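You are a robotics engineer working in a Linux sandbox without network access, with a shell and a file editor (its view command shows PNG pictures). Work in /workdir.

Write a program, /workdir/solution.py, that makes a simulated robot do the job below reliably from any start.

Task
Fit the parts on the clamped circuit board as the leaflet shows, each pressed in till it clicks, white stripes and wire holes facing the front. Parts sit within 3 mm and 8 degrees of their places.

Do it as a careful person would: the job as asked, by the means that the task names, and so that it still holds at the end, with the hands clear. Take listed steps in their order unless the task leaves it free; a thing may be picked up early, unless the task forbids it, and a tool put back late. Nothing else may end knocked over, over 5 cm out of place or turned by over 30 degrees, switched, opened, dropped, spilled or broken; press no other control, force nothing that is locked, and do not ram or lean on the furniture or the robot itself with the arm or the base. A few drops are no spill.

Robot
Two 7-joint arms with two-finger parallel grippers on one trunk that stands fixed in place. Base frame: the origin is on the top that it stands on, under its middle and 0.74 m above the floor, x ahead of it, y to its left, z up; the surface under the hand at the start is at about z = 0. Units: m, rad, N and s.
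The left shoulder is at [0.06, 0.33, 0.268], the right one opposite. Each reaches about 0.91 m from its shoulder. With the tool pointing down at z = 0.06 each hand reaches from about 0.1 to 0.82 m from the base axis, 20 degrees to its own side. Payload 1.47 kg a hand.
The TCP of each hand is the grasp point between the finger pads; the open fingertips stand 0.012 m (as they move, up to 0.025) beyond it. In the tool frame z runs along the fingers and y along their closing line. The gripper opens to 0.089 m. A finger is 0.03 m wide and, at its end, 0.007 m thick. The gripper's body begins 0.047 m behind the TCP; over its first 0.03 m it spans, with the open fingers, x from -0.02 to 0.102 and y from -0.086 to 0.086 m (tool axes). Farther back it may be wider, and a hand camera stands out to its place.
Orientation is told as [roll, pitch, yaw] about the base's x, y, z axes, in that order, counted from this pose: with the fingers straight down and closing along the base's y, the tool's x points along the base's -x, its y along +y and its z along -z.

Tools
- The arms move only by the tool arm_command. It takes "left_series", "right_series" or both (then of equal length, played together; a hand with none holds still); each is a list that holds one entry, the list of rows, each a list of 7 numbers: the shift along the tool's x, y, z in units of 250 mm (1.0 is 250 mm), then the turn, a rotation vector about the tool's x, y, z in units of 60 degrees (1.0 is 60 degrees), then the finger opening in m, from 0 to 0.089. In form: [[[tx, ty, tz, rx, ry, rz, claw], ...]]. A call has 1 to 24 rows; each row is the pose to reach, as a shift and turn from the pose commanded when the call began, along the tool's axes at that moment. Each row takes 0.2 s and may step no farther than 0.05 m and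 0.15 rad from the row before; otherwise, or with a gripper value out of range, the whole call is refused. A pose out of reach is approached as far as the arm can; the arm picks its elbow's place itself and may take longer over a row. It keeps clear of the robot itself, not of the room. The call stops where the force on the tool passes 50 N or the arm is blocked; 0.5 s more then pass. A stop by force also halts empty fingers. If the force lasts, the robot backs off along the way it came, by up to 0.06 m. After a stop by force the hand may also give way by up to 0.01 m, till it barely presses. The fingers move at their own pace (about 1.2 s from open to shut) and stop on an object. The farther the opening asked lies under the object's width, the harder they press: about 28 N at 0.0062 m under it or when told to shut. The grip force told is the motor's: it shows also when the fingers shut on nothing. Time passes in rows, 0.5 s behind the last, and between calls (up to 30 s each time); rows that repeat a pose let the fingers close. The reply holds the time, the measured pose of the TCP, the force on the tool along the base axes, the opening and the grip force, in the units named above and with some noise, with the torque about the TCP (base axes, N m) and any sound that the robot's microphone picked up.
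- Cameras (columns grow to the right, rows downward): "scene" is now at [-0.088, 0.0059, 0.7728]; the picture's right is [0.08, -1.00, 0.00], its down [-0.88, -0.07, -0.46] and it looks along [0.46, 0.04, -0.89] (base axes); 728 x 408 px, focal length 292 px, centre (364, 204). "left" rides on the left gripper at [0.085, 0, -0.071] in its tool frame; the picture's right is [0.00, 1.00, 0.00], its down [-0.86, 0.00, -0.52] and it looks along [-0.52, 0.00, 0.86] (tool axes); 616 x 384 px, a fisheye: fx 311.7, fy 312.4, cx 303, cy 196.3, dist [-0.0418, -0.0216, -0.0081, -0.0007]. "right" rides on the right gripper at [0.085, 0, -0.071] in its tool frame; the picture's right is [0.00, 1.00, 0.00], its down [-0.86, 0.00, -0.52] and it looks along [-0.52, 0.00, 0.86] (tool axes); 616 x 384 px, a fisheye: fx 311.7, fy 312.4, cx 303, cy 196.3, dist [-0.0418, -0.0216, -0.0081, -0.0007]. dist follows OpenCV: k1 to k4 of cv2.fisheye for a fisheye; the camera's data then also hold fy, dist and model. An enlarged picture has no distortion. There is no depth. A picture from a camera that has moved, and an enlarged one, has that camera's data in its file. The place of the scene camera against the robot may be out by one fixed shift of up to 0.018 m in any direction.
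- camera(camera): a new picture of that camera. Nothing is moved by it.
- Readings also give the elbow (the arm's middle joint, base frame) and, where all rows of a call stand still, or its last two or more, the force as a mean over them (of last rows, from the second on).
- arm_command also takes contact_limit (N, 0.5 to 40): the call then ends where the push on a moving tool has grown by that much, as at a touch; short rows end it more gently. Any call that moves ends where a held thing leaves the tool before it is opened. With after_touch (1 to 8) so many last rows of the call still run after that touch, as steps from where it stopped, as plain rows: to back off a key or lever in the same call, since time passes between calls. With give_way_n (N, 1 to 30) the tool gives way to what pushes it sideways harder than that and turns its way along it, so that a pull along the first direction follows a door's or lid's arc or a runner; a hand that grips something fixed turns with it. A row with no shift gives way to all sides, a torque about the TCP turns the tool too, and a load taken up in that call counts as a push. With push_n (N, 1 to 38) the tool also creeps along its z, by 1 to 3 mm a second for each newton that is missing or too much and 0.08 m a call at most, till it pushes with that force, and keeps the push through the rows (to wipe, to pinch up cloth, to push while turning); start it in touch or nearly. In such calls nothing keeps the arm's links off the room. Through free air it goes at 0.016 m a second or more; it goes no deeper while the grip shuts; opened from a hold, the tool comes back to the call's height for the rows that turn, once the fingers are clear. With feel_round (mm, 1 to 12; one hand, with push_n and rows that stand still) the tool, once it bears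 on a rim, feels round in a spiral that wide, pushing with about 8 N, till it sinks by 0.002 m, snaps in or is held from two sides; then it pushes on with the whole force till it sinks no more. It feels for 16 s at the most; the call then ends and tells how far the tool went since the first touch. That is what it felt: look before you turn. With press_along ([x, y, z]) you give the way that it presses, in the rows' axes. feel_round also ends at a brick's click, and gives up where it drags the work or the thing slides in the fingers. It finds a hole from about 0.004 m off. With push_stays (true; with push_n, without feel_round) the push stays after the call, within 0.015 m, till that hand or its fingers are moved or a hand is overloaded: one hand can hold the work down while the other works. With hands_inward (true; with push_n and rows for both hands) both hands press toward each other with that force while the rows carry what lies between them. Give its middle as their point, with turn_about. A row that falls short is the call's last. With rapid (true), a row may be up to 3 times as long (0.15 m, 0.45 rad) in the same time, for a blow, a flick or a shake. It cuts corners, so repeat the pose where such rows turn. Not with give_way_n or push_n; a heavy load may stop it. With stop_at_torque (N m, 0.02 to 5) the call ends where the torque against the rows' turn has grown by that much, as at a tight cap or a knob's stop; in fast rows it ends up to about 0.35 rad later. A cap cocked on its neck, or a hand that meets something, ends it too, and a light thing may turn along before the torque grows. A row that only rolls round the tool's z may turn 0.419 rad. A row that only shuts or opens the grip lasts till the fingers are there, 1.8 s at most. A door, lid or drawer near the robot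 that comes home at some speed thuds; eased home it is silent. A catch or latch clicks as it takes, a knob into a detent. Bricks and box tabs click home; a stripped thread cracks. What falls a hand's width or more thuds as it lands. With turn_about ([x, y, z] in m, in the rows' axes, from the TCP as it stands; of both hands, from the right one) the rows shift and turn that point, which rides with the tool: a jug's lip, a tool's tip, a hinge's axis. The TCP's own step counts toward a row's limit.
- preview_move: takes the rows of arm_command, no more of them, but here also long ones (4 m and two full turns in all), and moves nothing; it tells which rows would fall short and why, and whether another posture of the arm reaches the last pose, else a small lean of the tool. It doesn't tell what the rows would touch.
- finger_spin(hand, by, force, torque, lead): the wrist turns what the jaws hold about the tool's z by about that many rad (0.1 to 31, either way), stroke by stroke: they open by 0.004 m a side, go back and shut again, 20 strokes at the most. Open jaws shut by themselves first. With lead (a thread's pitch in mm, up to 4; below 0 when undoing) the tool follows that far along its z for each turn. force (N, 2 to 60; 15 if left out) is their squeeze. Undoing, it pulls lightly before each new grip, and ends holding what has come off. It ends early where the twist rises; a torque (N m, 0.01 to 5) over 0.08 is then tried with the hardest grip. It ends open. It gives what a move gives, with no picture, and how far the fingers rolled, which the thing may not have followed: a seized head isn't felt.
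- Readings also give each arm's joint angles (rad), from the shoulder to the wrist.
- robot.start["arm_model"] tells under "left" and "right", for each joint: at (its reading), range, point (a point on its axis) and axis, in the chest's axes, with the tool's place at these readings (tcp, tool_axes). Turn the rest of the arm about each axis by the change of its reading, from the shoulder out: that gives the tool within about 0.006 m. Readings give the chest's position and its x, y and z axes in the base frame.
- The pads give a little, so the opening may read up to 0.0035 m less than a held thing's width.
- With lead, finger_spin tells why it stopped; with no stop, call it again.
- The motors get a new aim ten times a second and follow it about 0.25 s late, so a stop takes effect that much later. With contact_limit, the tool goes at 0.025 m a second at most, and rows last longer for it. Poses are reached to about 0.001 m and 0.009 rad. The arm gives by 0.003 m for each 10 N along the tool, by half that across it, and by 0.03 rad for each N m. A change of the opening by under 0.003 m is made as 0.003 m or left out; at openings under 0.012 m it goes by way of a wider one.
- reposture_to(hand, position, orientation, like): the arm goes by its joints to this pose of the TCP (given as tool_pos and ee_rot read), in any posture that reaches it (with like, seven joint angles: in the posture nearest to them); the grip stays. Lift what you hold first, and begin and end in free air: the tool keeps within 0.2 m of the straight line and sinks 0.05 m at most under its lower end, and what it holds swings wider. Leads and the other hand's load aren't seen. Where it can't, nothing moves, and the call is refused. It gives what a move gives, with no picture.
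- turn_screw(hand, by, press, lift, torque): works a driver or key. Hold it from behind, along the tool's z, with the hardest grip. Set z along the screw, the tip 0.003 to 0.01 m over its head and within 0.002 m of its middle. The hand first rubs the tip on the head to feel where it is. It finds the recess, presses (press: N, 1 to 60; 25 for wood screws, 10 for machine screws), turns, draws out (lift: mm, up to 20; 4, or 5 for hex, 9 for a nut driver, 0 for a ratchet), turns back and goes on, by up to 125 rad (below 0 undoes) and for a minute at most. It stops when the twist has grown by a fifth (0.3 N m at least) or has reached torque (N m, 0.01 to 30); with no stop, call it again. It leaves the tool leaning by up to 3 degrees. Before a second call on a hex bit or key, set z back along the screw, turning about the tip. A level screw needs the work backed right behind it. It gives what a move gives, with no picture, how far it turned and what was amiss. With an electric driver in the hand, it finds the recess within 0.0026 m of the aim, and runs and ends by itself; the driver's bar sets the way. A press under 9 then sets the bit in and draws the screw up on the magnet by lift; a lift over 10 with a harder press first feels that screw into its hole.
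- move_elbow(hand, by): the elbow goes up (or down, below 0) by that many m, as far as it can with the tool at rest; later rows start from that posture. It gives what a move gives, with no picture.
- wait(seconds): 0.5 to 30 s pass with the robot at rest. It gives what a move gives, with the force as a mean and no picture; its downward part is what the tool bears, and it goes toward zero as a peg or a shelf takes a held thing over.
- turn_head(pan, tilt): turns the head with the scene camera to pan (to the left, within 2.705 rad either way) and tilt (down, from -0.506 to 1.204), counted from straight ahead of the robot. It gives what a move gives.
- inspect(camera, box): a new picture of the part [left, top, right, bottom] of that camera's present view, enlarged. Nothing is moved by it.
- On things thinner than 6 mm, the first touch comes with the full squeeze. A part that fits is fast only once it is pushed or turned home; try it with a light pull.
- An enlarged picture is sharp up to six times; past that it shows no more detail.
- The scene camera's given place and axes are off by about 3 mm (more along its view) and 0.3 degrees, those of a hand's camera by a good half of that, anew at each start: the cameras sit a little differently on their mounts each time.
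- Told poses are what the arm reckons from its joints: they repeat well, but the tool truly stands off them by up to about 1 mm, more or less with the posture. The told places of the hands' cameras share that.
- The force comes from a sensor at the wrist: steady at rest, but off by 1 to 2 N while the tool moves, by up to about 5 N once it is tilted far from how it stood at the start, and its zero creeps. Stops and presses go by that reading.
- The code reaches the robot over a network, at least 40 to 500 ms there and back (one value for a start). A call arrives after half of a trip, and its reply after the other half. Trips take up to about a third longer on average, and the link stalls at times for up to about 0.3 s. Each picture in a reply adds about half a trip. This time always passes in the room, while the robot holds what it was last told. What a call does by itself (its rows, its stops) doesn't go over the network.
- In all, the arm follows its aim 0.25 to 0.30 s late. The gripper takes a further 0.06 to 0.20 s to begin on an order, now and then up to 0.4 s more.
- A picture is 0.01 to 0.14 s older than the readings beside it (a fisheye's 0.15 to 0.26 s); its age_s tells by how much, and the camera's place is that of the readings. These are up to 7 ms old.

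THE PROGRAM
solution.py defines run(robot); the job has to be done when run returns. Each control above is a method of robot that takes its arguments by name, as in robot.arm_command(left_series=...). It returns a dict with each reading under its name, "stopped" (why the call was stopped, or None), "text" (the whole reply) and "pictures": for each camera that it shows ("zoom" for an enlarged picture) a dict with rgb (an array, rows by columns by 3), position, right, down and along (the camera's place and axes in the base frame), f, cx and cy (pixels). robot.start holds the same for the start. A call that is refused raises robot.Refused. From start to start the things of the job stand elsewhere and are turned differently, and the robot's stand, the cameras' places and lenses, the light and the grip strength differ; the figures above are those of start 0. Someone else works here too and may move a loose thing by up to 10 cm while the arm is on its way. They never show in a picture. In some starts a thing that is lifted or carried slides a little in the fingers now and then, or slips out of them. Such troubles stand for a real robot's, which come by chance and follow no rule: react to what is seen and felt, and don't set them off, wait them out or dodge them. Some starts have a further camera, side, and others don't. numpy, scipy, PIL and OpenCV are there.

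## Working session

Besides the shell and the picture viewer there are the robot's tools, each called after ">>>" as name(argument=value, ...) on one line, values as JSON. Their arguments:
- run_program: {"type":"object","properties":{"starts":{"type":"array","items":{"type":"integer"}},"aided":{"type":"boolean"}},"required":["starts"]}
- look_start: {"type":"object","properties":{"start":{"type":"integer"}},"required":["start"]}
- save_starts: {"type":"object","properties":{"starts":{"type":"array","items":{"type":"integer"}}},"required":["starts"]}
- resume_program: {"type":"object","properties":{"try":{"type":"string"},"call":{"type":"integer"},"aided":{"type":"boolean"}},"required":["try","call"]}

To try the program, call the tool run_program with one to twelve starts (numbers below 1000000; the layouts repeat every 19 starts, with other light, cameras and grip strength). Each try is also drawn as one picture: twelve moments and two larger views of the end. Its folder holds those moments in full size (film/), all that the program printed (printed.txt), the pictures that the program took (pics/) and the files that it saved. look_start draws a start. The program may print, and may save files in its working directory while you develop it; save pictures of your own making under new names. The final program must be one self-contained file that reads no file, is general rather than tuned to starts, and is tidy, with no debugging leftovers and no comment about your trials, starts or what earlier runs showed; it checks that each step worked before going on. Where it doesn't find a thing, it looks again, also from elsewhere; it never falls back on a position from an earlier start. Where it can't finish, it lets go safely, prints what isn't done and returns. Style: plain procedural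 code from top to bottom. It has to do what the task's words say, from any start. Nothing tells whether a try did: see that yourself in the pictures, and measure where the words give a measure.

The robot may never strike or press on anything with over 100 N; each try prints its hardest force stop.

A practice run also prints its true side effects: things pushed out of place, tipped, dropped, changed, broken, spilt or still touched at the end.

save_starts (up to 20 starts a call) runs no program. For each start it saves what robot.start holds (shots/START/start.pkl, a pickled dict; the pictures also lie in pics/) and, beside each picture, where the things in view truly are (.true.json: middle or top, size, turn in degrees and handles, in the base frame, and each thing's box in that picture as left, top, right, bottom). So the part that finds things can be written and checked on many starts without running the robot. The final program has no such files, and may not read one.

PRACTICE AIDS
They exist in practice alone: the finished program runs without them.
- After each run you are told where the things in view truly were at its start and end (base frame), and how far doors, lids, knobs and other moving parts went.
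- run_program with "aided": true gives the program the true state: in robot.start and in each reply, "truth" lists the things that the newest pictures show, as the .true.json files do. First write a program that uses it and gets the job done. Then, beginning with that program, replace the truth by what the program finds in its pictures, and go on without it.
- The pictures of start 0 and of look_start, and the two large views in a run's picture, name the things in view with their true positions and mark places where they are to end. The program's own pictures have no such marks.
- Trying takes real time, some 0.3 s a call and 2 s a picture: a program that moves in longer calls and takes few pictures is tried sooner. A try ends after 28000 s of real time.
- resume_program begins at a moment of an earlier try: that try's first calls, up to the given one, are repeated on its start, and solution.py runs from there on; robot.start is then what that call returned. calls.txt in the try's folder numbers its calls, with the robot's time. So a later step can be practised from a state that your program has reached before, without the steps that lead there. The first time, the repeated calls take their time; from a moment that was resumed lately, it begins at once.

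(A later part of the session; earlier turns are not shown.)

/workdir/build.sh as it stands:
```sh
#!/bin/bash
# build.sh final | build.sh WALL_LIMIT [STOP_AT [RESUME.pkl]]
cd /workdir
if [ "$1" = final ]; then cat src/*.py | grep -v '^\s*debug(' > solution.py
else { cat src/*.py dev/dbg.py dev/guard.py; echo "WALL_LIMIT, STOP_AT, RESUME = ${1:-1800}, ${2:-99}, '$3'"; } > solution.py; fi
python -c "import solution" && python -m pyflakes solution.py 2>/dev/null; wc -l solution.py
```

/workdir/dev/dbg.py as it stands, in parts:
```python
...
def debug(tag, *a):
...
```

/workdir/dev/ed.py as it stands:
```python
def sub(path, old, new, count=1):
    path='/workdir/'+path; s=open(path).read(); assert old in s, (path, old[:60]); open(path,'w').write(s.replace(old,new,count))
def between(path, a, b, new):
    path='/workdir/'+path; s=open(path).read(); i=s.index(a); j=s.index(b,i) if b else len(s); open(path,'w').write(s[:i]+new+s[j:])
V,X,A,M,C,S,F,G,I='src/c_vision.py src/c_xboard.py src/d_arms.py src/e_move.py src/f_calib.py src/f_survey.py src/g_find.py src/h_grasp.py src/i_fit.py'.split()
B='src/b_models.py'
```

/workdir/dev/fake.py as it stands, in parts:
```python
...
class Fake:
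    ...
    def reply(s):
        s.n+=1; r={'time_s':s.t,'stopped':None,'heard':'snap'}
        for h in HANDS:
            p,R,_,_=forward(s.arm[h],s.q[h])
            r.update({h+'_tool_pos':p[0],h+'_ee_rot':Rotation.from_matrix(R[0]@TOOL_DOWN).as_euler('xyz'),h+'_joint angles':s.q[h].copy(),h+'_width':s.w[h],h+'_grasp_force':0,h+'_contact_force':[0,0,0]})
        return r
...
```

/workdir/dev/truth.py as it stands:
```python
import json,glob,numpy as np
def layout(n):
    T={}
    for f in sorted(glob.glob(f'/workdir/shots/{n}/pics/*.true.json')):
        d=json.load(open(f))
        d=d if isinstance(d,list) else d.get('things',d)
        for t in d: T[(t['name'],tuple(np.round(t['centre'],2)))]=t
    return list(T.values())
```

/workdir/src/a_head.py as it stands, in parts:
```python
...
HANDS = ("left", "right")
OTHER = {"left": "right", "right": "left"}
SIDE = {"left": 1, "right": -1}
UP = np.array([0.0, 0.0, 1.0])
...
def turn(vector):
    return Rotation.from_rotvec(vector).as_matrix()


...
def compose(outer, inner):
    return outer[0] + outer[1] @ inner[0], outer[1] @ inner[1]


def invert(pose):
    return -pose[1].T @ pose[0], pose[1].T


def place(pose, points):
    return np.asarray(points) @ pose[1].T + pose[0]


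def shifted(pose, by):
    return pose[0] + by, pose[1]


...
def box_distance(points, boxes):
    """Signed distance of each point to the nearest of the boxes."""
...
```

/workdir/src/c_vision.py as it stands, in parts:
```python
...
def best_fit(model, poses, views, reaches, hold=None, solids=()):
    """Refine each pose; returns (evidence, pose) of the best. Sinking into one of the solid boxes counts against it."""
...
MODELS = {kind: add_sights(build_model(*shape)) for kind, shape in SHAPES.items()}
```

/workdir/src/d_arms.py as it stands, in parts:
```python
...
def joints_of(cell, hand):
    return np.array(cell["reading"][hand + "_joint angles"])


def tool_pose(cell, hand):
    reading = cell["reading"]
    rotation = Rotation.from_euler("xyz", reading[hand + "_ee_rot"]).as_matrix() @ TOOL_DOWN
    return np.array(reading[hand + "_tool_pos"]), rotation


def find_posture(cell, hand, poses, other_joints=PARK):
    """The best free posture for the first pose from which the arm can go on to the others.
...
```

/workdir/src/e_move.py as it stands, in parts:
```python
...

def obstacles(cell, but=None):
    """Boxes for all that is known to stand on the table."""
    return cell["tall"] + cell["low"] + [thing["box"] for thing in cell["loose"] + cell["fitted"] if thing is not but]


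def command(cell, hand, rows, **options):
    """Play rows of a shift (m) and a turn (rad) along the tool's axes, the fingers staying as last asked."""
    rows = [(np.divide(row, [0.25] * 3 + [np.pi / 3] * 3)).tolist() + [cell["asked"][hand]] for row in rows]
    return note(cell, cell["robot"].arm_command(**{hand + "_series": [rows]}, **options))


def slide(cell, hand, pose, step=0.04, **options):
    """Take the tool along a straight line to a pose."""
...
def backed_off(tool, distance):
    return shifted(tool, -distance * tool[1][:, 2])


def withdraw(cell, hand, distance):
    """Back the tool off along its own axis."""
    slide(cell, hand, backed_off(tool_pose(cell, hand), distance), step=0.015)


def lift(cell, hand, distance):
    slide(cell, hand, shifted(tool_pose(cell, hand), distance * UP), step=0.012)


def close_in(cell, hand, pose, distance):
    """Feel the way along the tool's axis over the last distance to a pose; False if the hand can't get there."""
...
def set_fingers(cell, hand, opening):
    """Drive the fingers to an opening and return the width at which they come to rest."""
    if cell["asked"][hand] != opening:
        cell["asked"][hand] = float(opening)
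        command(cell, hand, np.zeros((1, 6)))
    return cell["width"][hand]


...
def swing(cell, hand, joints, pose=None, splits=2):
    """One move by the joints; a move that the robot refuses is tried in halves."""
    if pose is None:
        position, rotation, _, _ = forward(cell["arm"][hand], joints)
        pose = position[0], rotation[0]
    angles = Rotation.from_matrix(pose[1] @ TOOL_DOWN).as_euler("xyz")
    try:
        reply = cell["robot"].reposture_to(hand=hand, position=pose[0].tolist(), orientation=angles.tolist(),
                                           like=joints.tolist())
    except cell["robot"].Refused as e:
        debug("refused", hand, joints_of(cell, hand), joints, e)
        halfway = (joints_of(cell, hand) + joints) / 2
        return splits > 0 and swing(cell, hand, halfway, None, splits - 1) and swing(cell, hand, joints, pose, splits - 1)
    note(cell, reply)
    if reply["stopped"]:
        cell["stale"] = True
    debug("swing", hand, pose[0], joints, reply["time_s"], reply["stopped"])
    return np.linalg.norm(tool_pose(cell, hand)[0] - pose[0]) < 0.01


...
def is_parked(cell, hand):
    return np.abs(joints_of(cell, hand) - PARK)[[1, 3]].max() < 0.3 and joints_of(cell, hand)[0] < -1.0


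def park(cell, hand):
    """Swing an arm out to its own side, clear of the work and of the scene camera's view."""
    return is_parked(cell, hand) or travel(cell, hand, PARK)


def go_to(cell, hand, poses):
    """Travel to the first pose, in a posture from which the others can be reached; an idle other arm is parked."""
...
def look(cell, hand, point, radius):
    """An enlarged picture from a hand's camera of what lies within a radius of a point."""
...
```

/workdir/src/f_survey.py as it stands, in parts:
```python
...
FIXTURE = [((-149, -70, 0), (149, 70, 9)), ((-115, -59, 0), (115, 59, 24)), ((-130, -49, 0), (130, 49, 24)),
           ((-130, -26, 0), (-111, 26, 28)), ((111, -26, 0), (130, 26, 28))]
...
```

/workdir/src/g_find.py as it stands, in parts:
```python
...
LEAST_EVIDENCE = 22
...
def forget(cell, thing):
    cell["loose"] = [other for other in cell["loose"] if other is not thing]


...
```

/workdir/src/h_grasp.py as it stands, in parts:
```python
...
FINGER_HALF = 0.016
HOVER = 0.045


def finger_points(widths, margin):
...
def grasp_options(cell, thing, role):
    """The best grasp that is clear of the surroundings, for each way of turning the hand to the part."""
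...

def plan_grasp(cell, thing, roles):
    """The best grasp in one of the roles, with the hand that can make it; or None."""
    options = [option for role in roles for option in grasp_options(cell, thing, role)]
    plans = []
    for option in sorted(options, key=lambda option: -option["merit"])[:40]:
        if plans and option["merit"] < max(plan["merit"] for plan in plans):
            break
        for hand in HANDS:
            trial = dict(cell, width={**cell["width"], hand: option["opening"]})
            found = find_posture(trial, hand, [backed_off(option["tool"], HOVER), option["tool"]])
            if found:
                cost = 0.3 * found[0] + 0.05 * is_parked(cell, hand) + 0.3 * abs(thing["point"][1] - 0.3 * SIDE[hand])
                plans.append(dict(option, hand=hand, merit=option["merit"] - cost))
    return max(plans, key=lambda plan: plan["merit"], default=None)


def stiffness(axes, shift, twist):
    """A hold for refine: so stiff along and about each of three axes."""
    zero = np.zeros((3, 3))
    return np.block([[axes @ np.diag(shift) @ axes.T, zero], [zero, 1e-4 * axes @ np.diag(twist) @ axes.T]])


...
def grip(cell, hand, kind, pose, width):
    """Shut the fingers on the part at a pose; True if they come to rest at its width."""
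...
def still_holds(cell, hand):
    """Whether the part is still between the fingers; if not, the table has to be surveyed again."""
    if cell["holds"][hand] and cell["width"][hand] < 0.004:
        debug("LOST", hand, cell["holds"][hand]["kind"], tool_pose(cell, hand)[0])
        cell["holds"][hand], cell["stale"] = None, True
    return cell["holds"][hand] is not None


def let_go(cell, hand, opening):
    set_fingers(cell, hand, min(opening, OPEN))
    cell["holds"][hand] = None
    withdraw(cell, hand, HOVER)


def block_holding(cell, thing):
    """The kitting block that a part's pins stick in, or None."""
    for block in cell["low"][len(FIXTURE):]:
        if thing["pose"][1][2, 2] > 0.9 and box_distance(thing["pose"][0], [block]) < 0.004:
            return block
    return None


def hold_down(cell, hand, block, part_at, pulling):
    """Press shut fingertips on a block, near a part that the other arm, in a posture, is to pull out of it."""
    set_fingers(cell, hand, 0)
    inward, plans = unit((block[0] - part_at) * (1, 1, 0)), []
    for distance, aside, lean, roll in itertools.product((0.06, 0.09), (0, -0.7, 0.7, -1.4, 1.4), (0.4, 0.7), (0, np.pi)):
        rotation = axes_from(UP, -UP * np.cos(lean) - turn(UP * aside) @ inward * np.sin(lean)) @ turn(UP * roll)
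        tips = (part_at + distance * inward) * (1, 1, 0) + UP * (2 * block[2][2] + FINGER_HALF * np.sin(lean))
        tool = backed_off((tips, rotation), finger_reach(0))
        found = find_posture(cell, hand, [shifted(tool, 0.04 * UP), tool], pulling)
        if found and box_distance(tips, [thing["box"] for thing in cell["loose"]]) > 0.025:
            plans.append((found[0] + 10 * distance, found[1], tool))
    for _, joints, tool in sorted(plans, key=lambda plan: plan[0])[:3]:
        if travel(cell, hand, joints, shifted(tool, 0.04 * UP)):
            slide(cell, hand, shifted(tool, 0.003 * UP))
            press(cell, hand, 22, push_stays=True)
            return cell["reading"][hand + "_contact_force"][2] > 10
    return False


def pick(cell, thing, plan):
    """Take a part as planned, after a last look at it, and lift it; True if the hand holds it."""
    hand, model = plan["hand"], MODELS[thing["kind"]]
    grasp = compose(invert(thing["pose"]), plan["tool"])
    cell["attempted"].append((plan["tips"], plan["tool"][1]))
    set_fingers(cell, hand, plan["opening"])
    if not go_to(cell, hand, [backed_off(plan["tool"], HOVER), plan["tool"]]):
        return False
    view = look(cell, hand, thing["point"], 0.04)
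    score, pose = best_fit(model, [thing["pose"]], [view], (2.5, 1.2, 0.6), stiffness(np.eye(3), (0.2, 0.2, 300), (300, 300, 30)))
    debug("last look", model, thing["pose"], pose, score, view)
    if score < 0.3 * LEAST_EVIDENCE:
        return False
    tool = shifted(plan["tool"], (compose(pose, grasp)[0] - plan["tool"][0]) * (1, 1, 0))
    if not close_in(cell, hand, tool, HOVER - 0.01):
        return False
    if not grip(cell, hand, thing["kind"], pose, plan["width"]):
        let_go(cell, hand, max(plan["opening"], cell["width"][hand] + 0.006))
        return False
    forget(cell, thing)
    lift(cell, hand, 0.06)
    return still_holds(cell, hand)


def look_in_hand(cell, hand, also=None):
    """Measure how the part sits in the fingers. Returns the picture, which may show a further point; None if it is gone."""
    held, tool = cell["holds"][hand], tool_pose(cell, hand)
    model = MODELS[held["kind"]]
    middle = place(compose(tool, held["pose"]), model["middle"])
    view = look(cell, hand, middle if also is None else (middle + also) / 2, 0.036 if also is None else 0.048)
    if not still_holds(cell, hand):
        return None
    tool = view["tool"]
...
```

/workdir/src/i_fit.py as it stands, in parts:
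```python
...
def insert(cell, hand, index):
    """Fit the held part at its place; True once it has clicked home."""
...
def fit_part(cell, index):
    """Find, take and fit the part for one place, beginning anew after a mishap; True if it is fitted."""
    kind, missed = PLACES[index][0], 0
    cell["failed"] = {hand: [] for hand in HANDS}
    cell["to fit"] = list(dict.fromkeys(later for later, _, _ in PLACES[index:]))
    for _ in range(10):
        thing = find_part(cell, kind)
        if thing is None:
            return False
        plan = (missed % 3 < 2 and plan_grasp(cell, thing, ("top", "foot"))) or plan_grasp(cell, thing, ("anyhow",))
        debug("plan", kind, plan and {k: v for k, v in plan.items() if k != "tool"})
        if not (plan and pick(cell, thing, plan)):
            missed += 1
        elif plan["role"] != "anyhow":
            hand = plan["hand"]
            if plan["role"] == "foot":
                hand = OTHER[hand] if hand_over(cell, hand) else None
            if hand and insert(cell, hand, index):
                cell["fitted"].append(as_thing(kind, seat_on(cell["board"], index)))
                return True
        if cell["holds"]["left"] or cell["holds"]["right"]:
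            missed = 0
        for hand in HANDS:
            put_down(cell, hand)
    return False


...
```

```bash
cd /workdir && python - <<'EOF'
import sys; sys.path.insert(0,'dev')
from ed import *
between(G,'def plan_grasp(cell, thing, roles):','def stiffness(','''def block_holding(cell, pose):
    """The kitting block in which the pins of a part at a pose stick, or None."""
    for block in cell["low"][len(FIXTURE):]:
        if pose[1][2, 2] > 0.9 and box_distance(pose[0], [block]) < 0.003:
            return block
    return None


def rocked(tool, point, angle):
    """A tool pose tipped about its x axis round a point."""
    rotation = turn(angle * tool[1][:, 0])
    return point + rotation @ (tool[0] - point), rotation @ tool[1]


def plan_grasp(cell, thing, roles):
    """The best grasp in one of the roles, with the hand that can make it; or None."""
    stuck = block_holding(cell, thing["pose"]) is not None
    options = [option for role in (["top"] if stuck else roles) for option in grasp_options(cell, thing, role)]
    plans = []
    for option in sorted(options, key=lambda option: -option["merit"])[:40]:
        if plans and option["merit"] < max(plan["merit"] for plan in plans):
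            break
        way = [backed_off(option["tool"], HOVER), option["tool"]]
        way += [rocked(option["tool"], thing["pose"][0], angle) for angle in (ROCKING.min(), ROCKING.max()) if stuck]
        for hand in HANDS:
            found = find_posture(dict(cell, width={**cell["width"], hand: option["opening"]}), hand, way)
            if found:
                cost = 0.3 * found[0] + 0.05 * is_parked(cell, hand) + 0.3 * abs(thing["point"][1] - 0.3 * SIDE[hand])
                plans.append(dict(option, hand=hand, way=way, stuck=stuck, merit=option["merit"] - cost))
    return max(plans, key=lambda plan: plan["merit"], default=None)


''')
sub(G,'HOVER = 0.045\n','HOVER = 0.045\nROCKING = 0.14 * np.array([1, 2, 3, 2, 1, 0, -1, -2, -3, -2, -1, 0] * 2)\n')
between(G,'def block_holding(cell, thing):','def hold_down(','')
between(G,'def pick(cell, thing, plan):','def look_in_hand(','''def pull_out(cell, thing, plan):
    """Rock a part out of its block, gripping it anew each round, while the other hand holds the block down.

    True if the part is free and in the hand.
    """
    hand, pose = plan["hand"], thing["pose"]
    unloaded, free = wrench(cell, hand), False
    deep = shifted(tool_pose(cell, hand), -UP * np.clip(plan["tips"][2] - pose[0][2] - 0.004, 0, 0.008))
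    rows = [np.concatenate([place(invert(deep), rocked(deep, pose[0], angle)[0] + rise * UP), [angle, 0, 0]])
            for angle, rise in zip(ROCKING, np.linspace(0.004, 0.01, len(ROCKING)))]
    pressed = hold_down(cell, OTHER[hand], block_holding(cell, pose), pose[0], joints_of(cell, hand))
    for _ in range(12 if pressed else 0):
        set_fingers(cell, hand, plan["width"] + 0.008)
        slide(cell, hand, deep)
        grip(cell, hand, thing["kind"], shifted(pose, -0.003 * UP), plan["width"])
        command(cell, hand, rows)
        debug("rocked", wrench(cell, hand) - unloaded, cell["width"], cell["reading"]["stopped"])
        free = cell["width"][hand] > 0.004 and (np.linalg.norm(wrench(cell, hand) - unloaded, axis=1) < (1.2, 0.08)).all()
        if free:
            lift(cell, hand, 0.02)
            break
    else:
        set_fingers(cell, hand, plan["opening"])
    if not is_parked(cell, OTHER[hand]):
        withdraw(cell, OTHER[hand], HOVER)
        park(cell, OTHER[hand])
    return free


def pick(cell, thing, plan):
    """Take a part as planned, after a last look at it, and lift it; True if the hand holds it and nothing else."""
    hand, model = plan["hand"], MODELS[thing["kind"]]
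    grasp = compose(invert(thing["pose"]), plan["tool"])
    cell["attempted"].append((plan["tips"], plan["tool"][1]))
    set_fingers(cell, hand, plan["opening"])
    if not go_to(cell, hand, plan["way"]):
        return False
    view, unloaded = look(cell, hand, thing["point"], 0.04), wrench(cell, hand)
    score, pose = best_fit(model, [thing["pose"]], [view], (2.5, 1.2, 0.6), stiffness(np.eye(3), (0.2, 0.2, 300), (300, 300, 30)))
    debug("last look", model, thing["pose"], pose, score, view)
    if score < 0.3 * LEAST_EVIDENCE:
        return False
    tool = shifted(plan["tool"], (compose(pose, grasp)[0] - plan["tool"][0]) * (1, 1, 0))
    if not close_in(cell, hand, tool, HOVER - 0.01):
        return False
    if pull_out(cell, thing, plan) if plan["stuck"] else grip(cell, hand, thing["kind"], pose, plan["width"]):
        lift(cell, hand, 0.06)
        debug("load", wrench(cell, hand) - unloaded)
        if (unloaded - wrench(cell, hand))[0, 2] < 1.5:
            forget(cell, thing)
            return still_holds(cell, hand)
        slide(cell, hand, tool, step=0.005, contact_limit=8)
        cell["stale"] = True
    let_go(cell, hand, max(plan["opening"], cell["width"][hand] + 0.006))
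    return False


''')
sub(M,'''def obstacles(cell, but=None):''','''def wrench(cell, hand):
    """The force and the moment on a tool, as two rows."""
    return np.array([cell["reading"][hand + "_contact_force"], cell["reading"][hand + "_moment"]])


def obstacles(cell, but=None):''')
sub(G,'''return cell["reading"][hand + "_contact_force"][2] > 10''','''return wrench(cell, hand)[0, 2] > 10''')
sub(I,'''if k != "tool"}''','''if k not in ("tool", "way")}''')
sub(M,'''except cell["robot"].Refused as e:
        debug("refused", hand, joints_of(cell, hand), joints, e)''','''except cell["robot"].Refused:
        debug("refused", hand, joints_of(cell, hand), joints)''')
sub('dev/fake.py',"h+'_contact_force':[0,0,0]","h+'_contact_force':[0,0,0],h+'_moment':[0,0,0]")
EOF
grep -n "=====" runs/016_start26/log.txt; grep -c . runs/016_start26/calls.txt; sed -n 1,3p runs/016_start26/calls.txt | cut -c1-200
python - <<'EOF'
import re
# load after lifts in earlier full run
L=open('/workdir/runs/016_start26/trace.txt').read().splitlines()
for i,l in enumerate(L):
    if re.search(r'arm_command [lr]5x',l) and 'contact' not in l: print(L[i-3][-60:],'=>',l[-50:])
EOF
```

```text
16:30 ===== 0 mains terminal t 44.2 wall 34
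34:69 ===== 1 output terminal t 124.8 wall 96
52:108 ===== 2 dimming module t 200.9 wall 158
95:201 ===== 3 film capacitor t 346.2 wall 267
113:242 ===== 4 output capacitor t 419.4 wall 323
132:283 ===== 5 output capacitor t 493.8 wall 379
162:347 ===== 6 ring choke t 603.8 wall 465
200:432 ===== 7 transistor cooler t 747.7 wall 576
218:473 ===== 8 transformer t 819.4 wall 634
231:501 ===== 9 bulk capacitor t 863.7 wall 668
273:598 ===== 10 bulk capacitor t 1040.9 wall 796
702
1 1.1 s turn_head
2 3.5 s reposture_to
3 5.6 s reposture_to
40.0] | l p[500.7, 45.9, 61.3] F[0.2, 0.3, -0.1] w40.0 g0.0  => [501.1, 45.9, 87.0] F[0.0, 0.0, -0.2] w25.9 g27.7 
=5 | l p[168.8, -216.2, 30.9] F[-0.1, 0.1, -0.3] w36.0 g0.1  => .2, -215.3, 90.2] F[-0.1, -0.1, -0.4] w22.0 g27.9 
36.0] | l p[166.2, -20.1, 61.4] F[0.1, 0.0, 0.0] w35.6 g0.1  => 65.7, -20.7, 87.0] F[-0.1, 0.1, -0.3] w22.0 g27.7 
.0] | l p[232.1, -112.0, 61.9] F[0.1, 0.0, -0.1] w40.0 g0.1  => 32.8, -112.1, 86.6] F[0.1, 0.0, -0.2] w25.9 g27.3 
.1] | l p[298.1, -218.0, 62.5] F[0.3, 0.1, -0.1] w23.0 g0.1  => 298.8, -217.4, 86.9] F[0.1, 0.0, 0.0] w15.8 g28.2 
30.1] | l p[193.6, -80.8, 62.2] F[0.1, 0.1, 0.2] w29.9 g0.1  => 195.0, -81.6, 86.7] F[0.0, -0.2, 0.1] w15.8 g27.4 
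2.0] | r p[177.9, 265.2, 60.3] F[-0.9, 0.2, 0.4] w42.1 g0.0  => 62.1, 256.6, 91.6] F[-0.4, 0.1, -0.3] w28.1 g28.2 
42.0] | r p[207.0, 71.6, 63.6] F[-0.3, 0.6, 1.0] w42.5 g0.1  => [210.6, 68.2, 88.8] F[-0.5, 0.7, 0.3] w28.1 g28.2 
8.2] | l p[517.0, 252.3, 61.3] F[0.1, 0.4, -0.2] w49.0 g0.0  => 16.5, 252.4, 86.4] F[-0.1, 0.2, -0.1] w33.8 g28.4 
.0] | r p[627.5, -297.4, 74.5] F[-0.4, 0.6, 0.4] w51.5 g0.0  => 26.6, -296.9, 98.3] F[0.2, 0.0, -0.6] w38.5 g27.3 
6.0] | r p[230.3, 288.0, 64.8] F[-0.4, 0.3, 0.3] w36.0 g0.0  => 25.7, 291.3, 92.2] F[-0.2, 0.6, -0.1] w21.6 g27.7 
mit=5 | l p[460.5, 230.9, 50.6] F[0.0, 0.1, 0.0] w35.6 g0.1  => 9.8, 230.9, 108.6] F[0.1, -0.6, -3.1] w21.6 g28.1 
.1] | r p[207.9, -51.5, 86.1] F[-0.2, -0.5, 0.4] w36.4 g0.1  => 9.3, -56.9, 111.8] F[-0.3, 0.0, -3.1] w21.6 g27.5 
```

```bash
cd /workdir && sed -i 's/\[0, 2\] < 1.5:/[0, 2] < 2:/' src/h_grasp.py && ./build.sh 900 99 /workdir/runs/016_start26/cell10.pkl
```

```text
1979 solution.py
```

>>> resume_program(try="016_start26", call=598, aided=true)

```text
start 26: the program ran to its end; ended at 1450 s after 204 calls; force stops 0; side effects: none; picture: runs/030_start26/film.png
truly, at the start (base frame, m): mains terminal middle [0.515, 0.052, 0.007], turned 114.0 degrees; film capacitor middle [0.239, -0.099, 0.006], turned 158.0 degrees; ring choke middle [0.154, 0.255, 0.009], turned -69.0 degrees; dimming module middle [0.164, -0.227, 0.008], turned 146.0 degrees; bulk capacitor middle [0.225, 0.302, 0.011], turned 45.0 degrees; bulk capacitor middle [0.461, 0.231, 0.027], turned -44.0 degrees; power transformer middle [0.627, -0.297, 0.017], turned 38.0 degrees; transistor cooler middle [0.532, 0.253, 0.008], turned 90.0 degrees; output capacitor middle [0.212, -0.189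, 0.008], turned -75.0 degrees; output capacitor middle [0.306, -0.221, 0.008], turned 57.0 degrees; output terminal middle [0.49, -0.402, 0.007], turned 84.0 degrees; right kitting block middle [0.359, -0.326, 0.006], turned -89.0 degrees; left kitting block middle [0.37, 0.23, 0.006], turned -90.0 degrees; leaflet middle [0.656, -0.018, 0.133], turned -87.0 degrees
truly, at the end (base frame, m): mains terminal middle [0.346, 0.042, 0.03], turned -90.0 degrees; film capacitor middle [0.408, 0.042, 0.031], turned -90.0 degrees; ring choke middle [0.408, -0.004, 0.035], turned -90.0 degrees; dimming module middle [0.35, -0.004, 0.03], turned -90.0 degrees; bulk capacitor middle [0.41, -0.047, 0.039], turned -90.0 degrees; bulk capacitor middle [0.352, -0.048, 0.039], turned -90.0 degrees; power transformer middle [0.406, -0.097, 0.036], turned -90.0 degrees; transistor cooler middle [0.346, -0.097, 0.036], turned -90.0 degrees; output capacitor middle [0.42, -0.146, 0.034], turned -90.0 degrees; output capacitor middle [0.384, -0.146, 0.034], turned -90.0 degrees; output terminal middle [0.346, -0.146, 0.03], turned -90.0 degrees
All parts are fitted and clicked home.
```

```bash
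cd /workdir && ./lg 030_start26 | head -70
```

```text
0 ===== 10 bulk capacitor t 1082.2 wall 0
7 examine d001 bulk capacitor [0.381 0.087 0.018] -> None -99
16 examine d002 bulk capacitor [ 0.38 -0.187 0.018] -> None -99
40 map d003 
46 examine d004 bulk capacitor [ 0.413 -0.027 0.036] -> None -99
52 examine d005 bulk capacitor [ 0.406 -0.068 0.036] -> None -99
52 examine NOVIEW bulk capacitor [0.721 0.198 0.012] -> None -99
52 examine NOVIEW bulk capacitor [0.629 0.428 0.012] -> None -99
60 examine d006 bulk capacitor [0.628 0.473 0.012] -> bulk capacitor 21 [0.634 0.436 0.018] tilt 109
66 examine d007 bulk capacitor [0.63 0.512 0.012] -> bulk capacitor 18 [0.638 0.51 0.018] tilt 81
73 examine d008 bulk capacitor [0.634 0.54 0.012] -> bulk capacitor 8 [0.637 0.519 0.024] tilt 90
80 examine d009 bulk capacitor [0.38 0.034 0.036] -> bulk capacitor 32 [0.376 0.07 0.039] tilt 94
86 examine d010 bulk capacitor [ 0.38 -0.05 0.036] -> None -99
94 examine d011 bulk capacitor [ 0.38 -0.134 0.036] -> bulk capacitor 7 [ 0.41 -0.098 0.052] tilt 89
118 map d012 
124 examine d013 bulk capacitor [ 0.413 -0.027 0.036] -> None -99
148 map d014 
156 examine d015 bulk capacitor [0.465 0.231 0.024] -> bulk capacitor 59 [0.46 0.23 0.026] tilt 0
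156 plan bulk capacitor {'merit': (3.649), 'tips': ([0.46 , 0.231, 0.025]), 'width': (0.021), 'opening': (0.035), 'role': 'top', 'hand': 'left', 'stuck': True}
160 last look d016 left 93.0 [-0.4 0.3 -0. ] [ 0. -0. -0.5]
162 close in None [-0.6 0.1 0.2]
163 no path right [-1.395 -0.45 -0.047 2.499 -0.026 1.103 -0.977] [ 1.288 0.663 -0.101 1.678 -0.925 0.765 -1.248]
168 press None None None [-5.3, -9.2, 20.3]
171 grip left bulk capacitor 0.022 0.021 27.9
172 rocked [[ 3.7 1.7 -2.1 ]
 [ 0.12 0.08 0.1 ]] {'left': 0.021, 'right': 0.0} None
175 grip left bulk capacitor 0.022 0.022 28.2
176 rocked [[ 0.8 2.9 -1.7 ]
 [ 0.14 0.28 0.11]] {'left': 0.022, 'right': 0.0} None
179 grip left bulk capacitor 0.022 0.021 28.1
180 rocked [[ 6.6 -7. -6.8 ]
 [-0.21 -0.13 0.11]] {'left': 0.022, 'right': 0.0} None
183 grip left bulk capacitor 0.022 0.021 27.2
184 rocked [[-0.2 -0.3 -0.2 ]
 [ 0.04 -0.04 -0.01]] {'left': 0.021, 'right': 0.0} None
191 load [[-0.1 0.1 -0.5 ]
 [-0.01 -0.02 0.01]]
195 slipped 48 101
195 rolled 101 56
195 in hand d017 left 101.0 [ 3.6 0.3 -3.6] [0.1 4.6 8. ]
195 aim 1 [-1.852 0.042 -0. ]
198 slipped 110 112
198 rolled 110 57
198 in hand d018 left 110.0 [ 0.2 -0.2 -0.3] [0.1 0.4 0.7]
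198 aim 2 [-1.619 -0.223 -0. ]
200 press stopped in row 3 (left hand): it sank and bears again, or is held from two sides; the commanded pose is now the measured one snap [0.001, 0.001, -0.005] [-0.6, 0.7, 1.0]
200 height -2.851 [ 1.315 1.068 -2.895]
```

View /workdir/runs/030_start26/film.png

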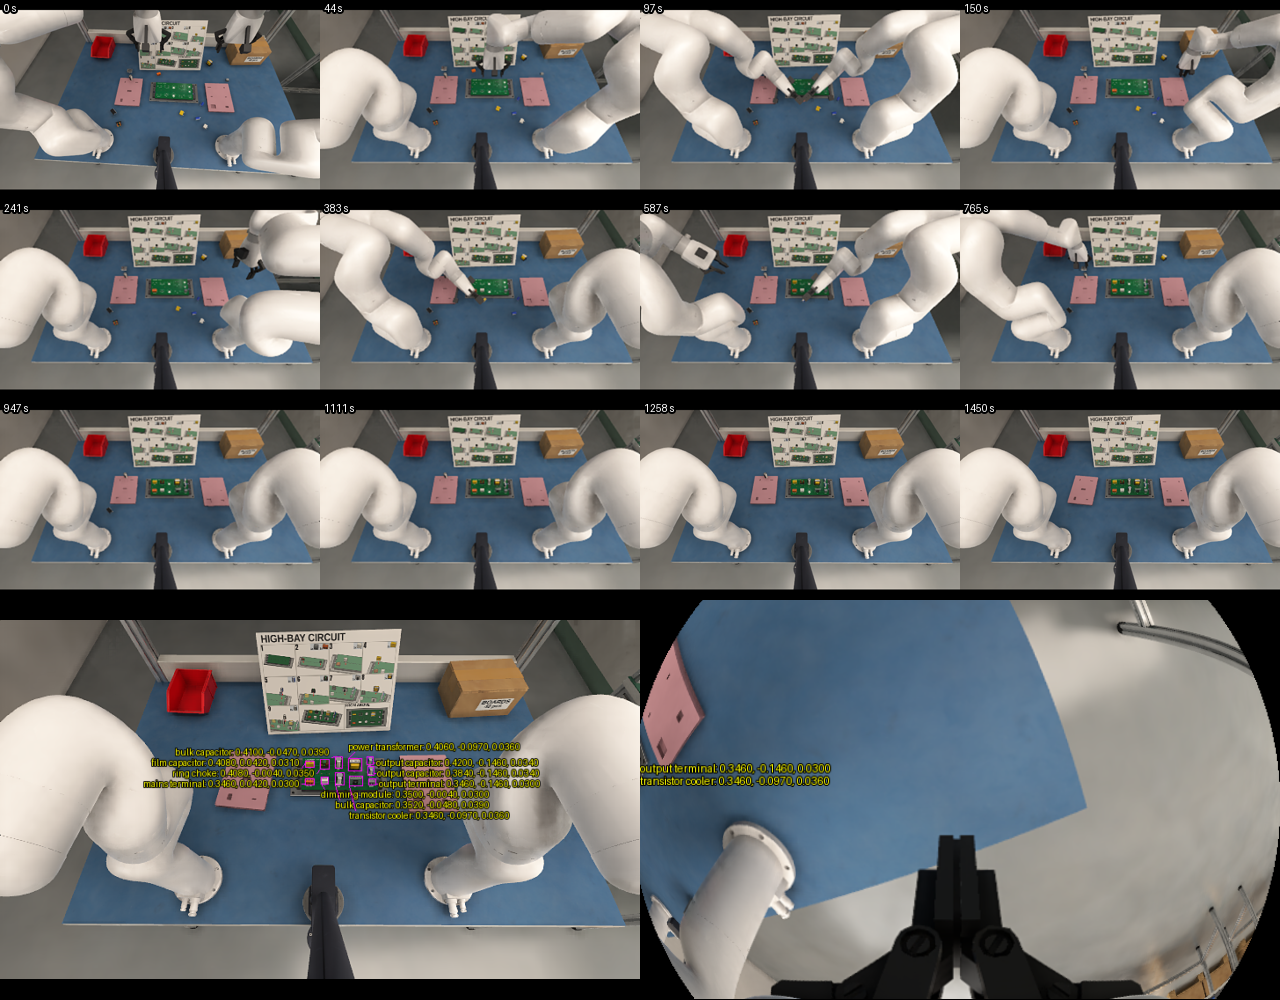

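```bash
cd /workdir && ls runs/030_start26 | grep -v '^d0' | head; ls runs/030_start26/film; grep -A14 "map d003" runs/030_start26/log.txt | cut -c1-120; sed -n '163,192p' runs/030_start26/trace.txt | cut -c1-210
```

```text
calls.txt
cell10.pkl
film
film.png
log.txt
pics
printed.txt
solution.py
trace.txt
00_0s.png
01_44s.png
02_97s.png
03_150s.png
04_241s.png
05_383s.png
06_587s.png
07_765s.png
08_947s.png
09_1111s.png
10_1258s.png
11_1450s.png
40 map d003 
    [0.721 0.198] 0.60 [18.11  0.    0.    0.   -0.08] 
    [0.457 0.212] 0.55 [20.4   0.06  0.    0.    0.46] 
    [0.629 0.428] 0.50 [20.98  0.98  0.    0.   -0.18] 
    [0.628 0.473] 0.49 [17.66  1.    0.    0.   -0.31] 
    [0.63  0.512] 0.45 [16.73  0.99  0.    0.   -0.42] 
    [0.634 0.54 ] 0.42 [11.49  0.94  0.    0.   -0.05] 
    [ 0.413 -0.027] 0.31 [12.49  0.    0.    0.   -0.65] 
    [ 0.406 -0.068] 0.16 [ 7.75  0.    0.    0.   -0.73]
46 fits {'bulk capacitor': -22}
46 fits {'bulk capacitor': -12}
46 fits {'bulk capacitor': -23}
46 fits {'bulk capacitor': -10}
46 fits {'bulk capacitor': -21}
46 examine d004 bulk capacitor [ 0.413 -0.027  0.036] -> None -99
163 w273 t1359.8 arm_command r1x[0.0, 0.0, 0.0, 0.0, 0.0, 0.0, 0.0] | r p[100.7, -660.8, 218.3] F[-0.2, 0.1, 0.1] w0.0 g22.7 
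164 w279 t1364.3 reposture_to | r p[433.5, -484.8, 135.5] F[0.0, -0.4, 0.2] w0.0 g22.6 
165 w282 t1366.6 reposture_to | r p[350.2, 114.3, 103.8] F[-0.3, 0.4, 0.2] w0.0 g23.1 
166 w285 t1369.1 reposture_to | r p[387.8, 219.9, 80.6] F[-0.4, -0.4, 0.3] w0.0 g22.0 
167 w286 t1370.8 arm_command r1x[23.1, -0.1, 28.5, -0.0, 0.0, -0.1, 0.0] | r p[389.1, 220.8, 45.3] F[-0.4, -0.1, -0.1] w0.0 g22.8 
168 w288 t1372.1 arm_command r3x[0.0, 0.0, 0.0, 0.0, 0.0, 0.0, 0.0] push_n=22 press_along=[0.644217687237691, -0.0015296833547796262, 0.7648406576006237] push_stays=True | r p[389.3, 221.5, 40.2] F[-5.3, -9.2, 
169 w290 t1373.2 arm_command l1x[0.0, 0.0, 0.0, 0.0, 0.0, 0.0, 30.0] | l p[459.9, 231.2, 50.0] F[-0.2, 0.5, 0.0] w29.5 g0.1 
170 w291 t1374.1 arm_command l1x[-0.1, 0.2, 8.4, -0.1, -0.0, 0.0, 30.0] | l p[459.4, 231.4, 41.4] F[-0.2, 0.3, -0.1] w29.5 g0.1 
171 w294 t1376.0 arm_command l1x[0.0, 0.0, 0.0, 0.0, 0.0, 0.0, 0.0] | l p[460.2, 232.4, 41.6] F[3.5, 1.9, 0.1] w21.6 g27.9 
172 w304 t1382.2 arm_command l24x[-0.0, -0.0, -10.0, 0.0, 0.0, 0.0, 0.0] | l p[460.5, 231.8, 51.6] F[3.4, 2.1, -2.2] w21.6 g27.6 
173 w306 t1384.3 arm_command l1x[0.0, 0.0, 0.0, 0.0, 0.0, 0.0, 30.0] | l p[460.6, 233.1, 51.3] F[-0.2, 0.3, 0.1] w30.2 g0.0 
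174 w307 t1385.3 arm_command l1x[1.9, 0.2, 9.7, -0.2, 0.2, 0.8, 30.0] | l p[458.7, 229.6, 41.8] F[-0.2, 0.4, -0.1] w30.2 g0.0 
175 w309 t1386.7 arm_command l1x[0.0, 0.0, 0.0, 0.0, 0.0, 0.0, 0.0] | l p[459.7, 230.2, 42.0] F[1.6, 1.5, 1.4] w22.0 g28.2 
176 w316 t1392.2 arm_command l24x[-0.0, -0.0, -10.0, 0.0, 0.0, 0.0, 0.0] | l p[458.0, 231.0, 50.2] F[0.5, 3.3, -1.8] w22.0 g27.9 
177 w318 t1394.0 arm_command l1x[0.0, 0.0, 0.0, 0.0, 0.0, 0.0, 30.0] | l p[457.9, 231.5, 50.2] F[-0.3, 0.3, -0.3] w30.2 g0.0 
178 w319 t1394.9 arm_command l1x[-0.6, -1.8, 8.6, 0.5, 0.0, -0.6, 30.0] | l p[460.5, 230.2, 42.2] F[-0.3, 0.3, 0.0] w30.2 g0.0 
179 w321 t1396.4 arm_command l1x[0.0, 0.0, 0.0, 0.0, 0.0, 0.0, 0.0] | l p[457.7, 230.7, 41.1] F[-1.8, 1.5, 0.2] w21.6 g28.1 
180 w328 t1402.1 arm_command l24x[-0.0, -0.0, -10.0, 0.0, 0.0, 0.0, 0.0] | l p[463.8, 227.1, 52.2] F[6.3, -6.6, -6.9] w22.0 g27.6 
181 w329 t1403.6 arm_command l1x[0.0, 0.0, 0.0, 0.0, 0.0, 0.0, 30.0] | l p[463.9, 227.3, 52.5] F[-0.1, 0.3, -0.2] w30.2 g0.1 
182 w330 t1404.5 arm_command l1x[-2.4, 5.5, 10.8, -0.9, -0.7, 0.0, 30.0] | l p[460.5, 232.5, 45.0] F[5.4, -1.4, 1.2] w31.7 g4.1 
183 w332 t1406.2 arm_command l1x[0.0, 0.0, 0.0, 0.0, 0.0, 0.0, 0.0] | l p[463.5, 233.9, 45.2] F[9.2, -0.1, 2.8] w21.2 g27.2 
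184 w339 t1412.1 arm_command l24x[-0.0, -0.0, -10.0, 0.0, 0.0, 0.0, 0.0] | l p[457.2, 233.7, 52.4] F[-0.5, 0.1, -0.3] w21.6 g28.5 
185 w340 t1413.2 arm_command l2x[-0.2, 0.2, -20.0, 0.0, 0.0, 0.0, 0.0] | l p[456.1, 233.8, 72.5] F[-0.2, 0.4, -0.2] w21.6 g27.9 
186 w342 t1414.5 arm_command r3x[-0.0, -0.0, -45.0, 0.0, 0.0, 0.0, 0.0] | r p[367.1, 202.1, 57.9] F[-0.1, 0.2, 0.0] w0.0 g22.7 
187 w343 t1416.7 reposture_to | r p[350.7, 134.5, 107.8] F[-0.5, -0.3, 0.6] w0.0 g22.5 
188 w345 t1419.0 reposture_to | r p[503.0, -472.9, 247.1] F[-0.8, -0.7, 0.9] w0.0 g22.5 
189 w348 t1422.2 reposture_to | r p[128.2, -596.6, 269.0] F[-0.5, 0.1, 0.8] w0.0 g23.1 
190 w349 t1423.3 reposture_to | r p[100.8, -661.6, 218.7] F[-0.1, 0.0, 0.4] w0.0 g23.3 
191 w351 t1425.3 arm_command l6x[-0.7, 0.6, -60.0, 0.0, 0.0, 0.0, 0.0] | l p[456.2, 234.0, 132.4] F[-0.2, 0.4, -0.4] w21.6 g27.9 
192 w353 t1427.5 reposture_to | l p[354.4, -47.5, 125.3] F[-0.4, 0.3, -0.4] w21.6 g28.2 
```

```bash
cd /workdir && python - <<'EOF'
import cv2, numpy as np
ims=[cv2.imread(f'runs/030_start26/film/{n}.png') for n in ('10_1258s','11_1450s')]
print(ims[0].shape)
h,w=ims[0].shape[:2]
c=[cv2.resize(i[int(h*.3):int(h*.62),int(w*.3):int(w*.66)],None,fx=2.4,fy=2.4,interpolation=cv2.INTER_CUBIC) for i in ims]
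cv2.imwrite('pics/m.png',np.hstack(c))
EOF
```

```text
(400, 640, 3)
```

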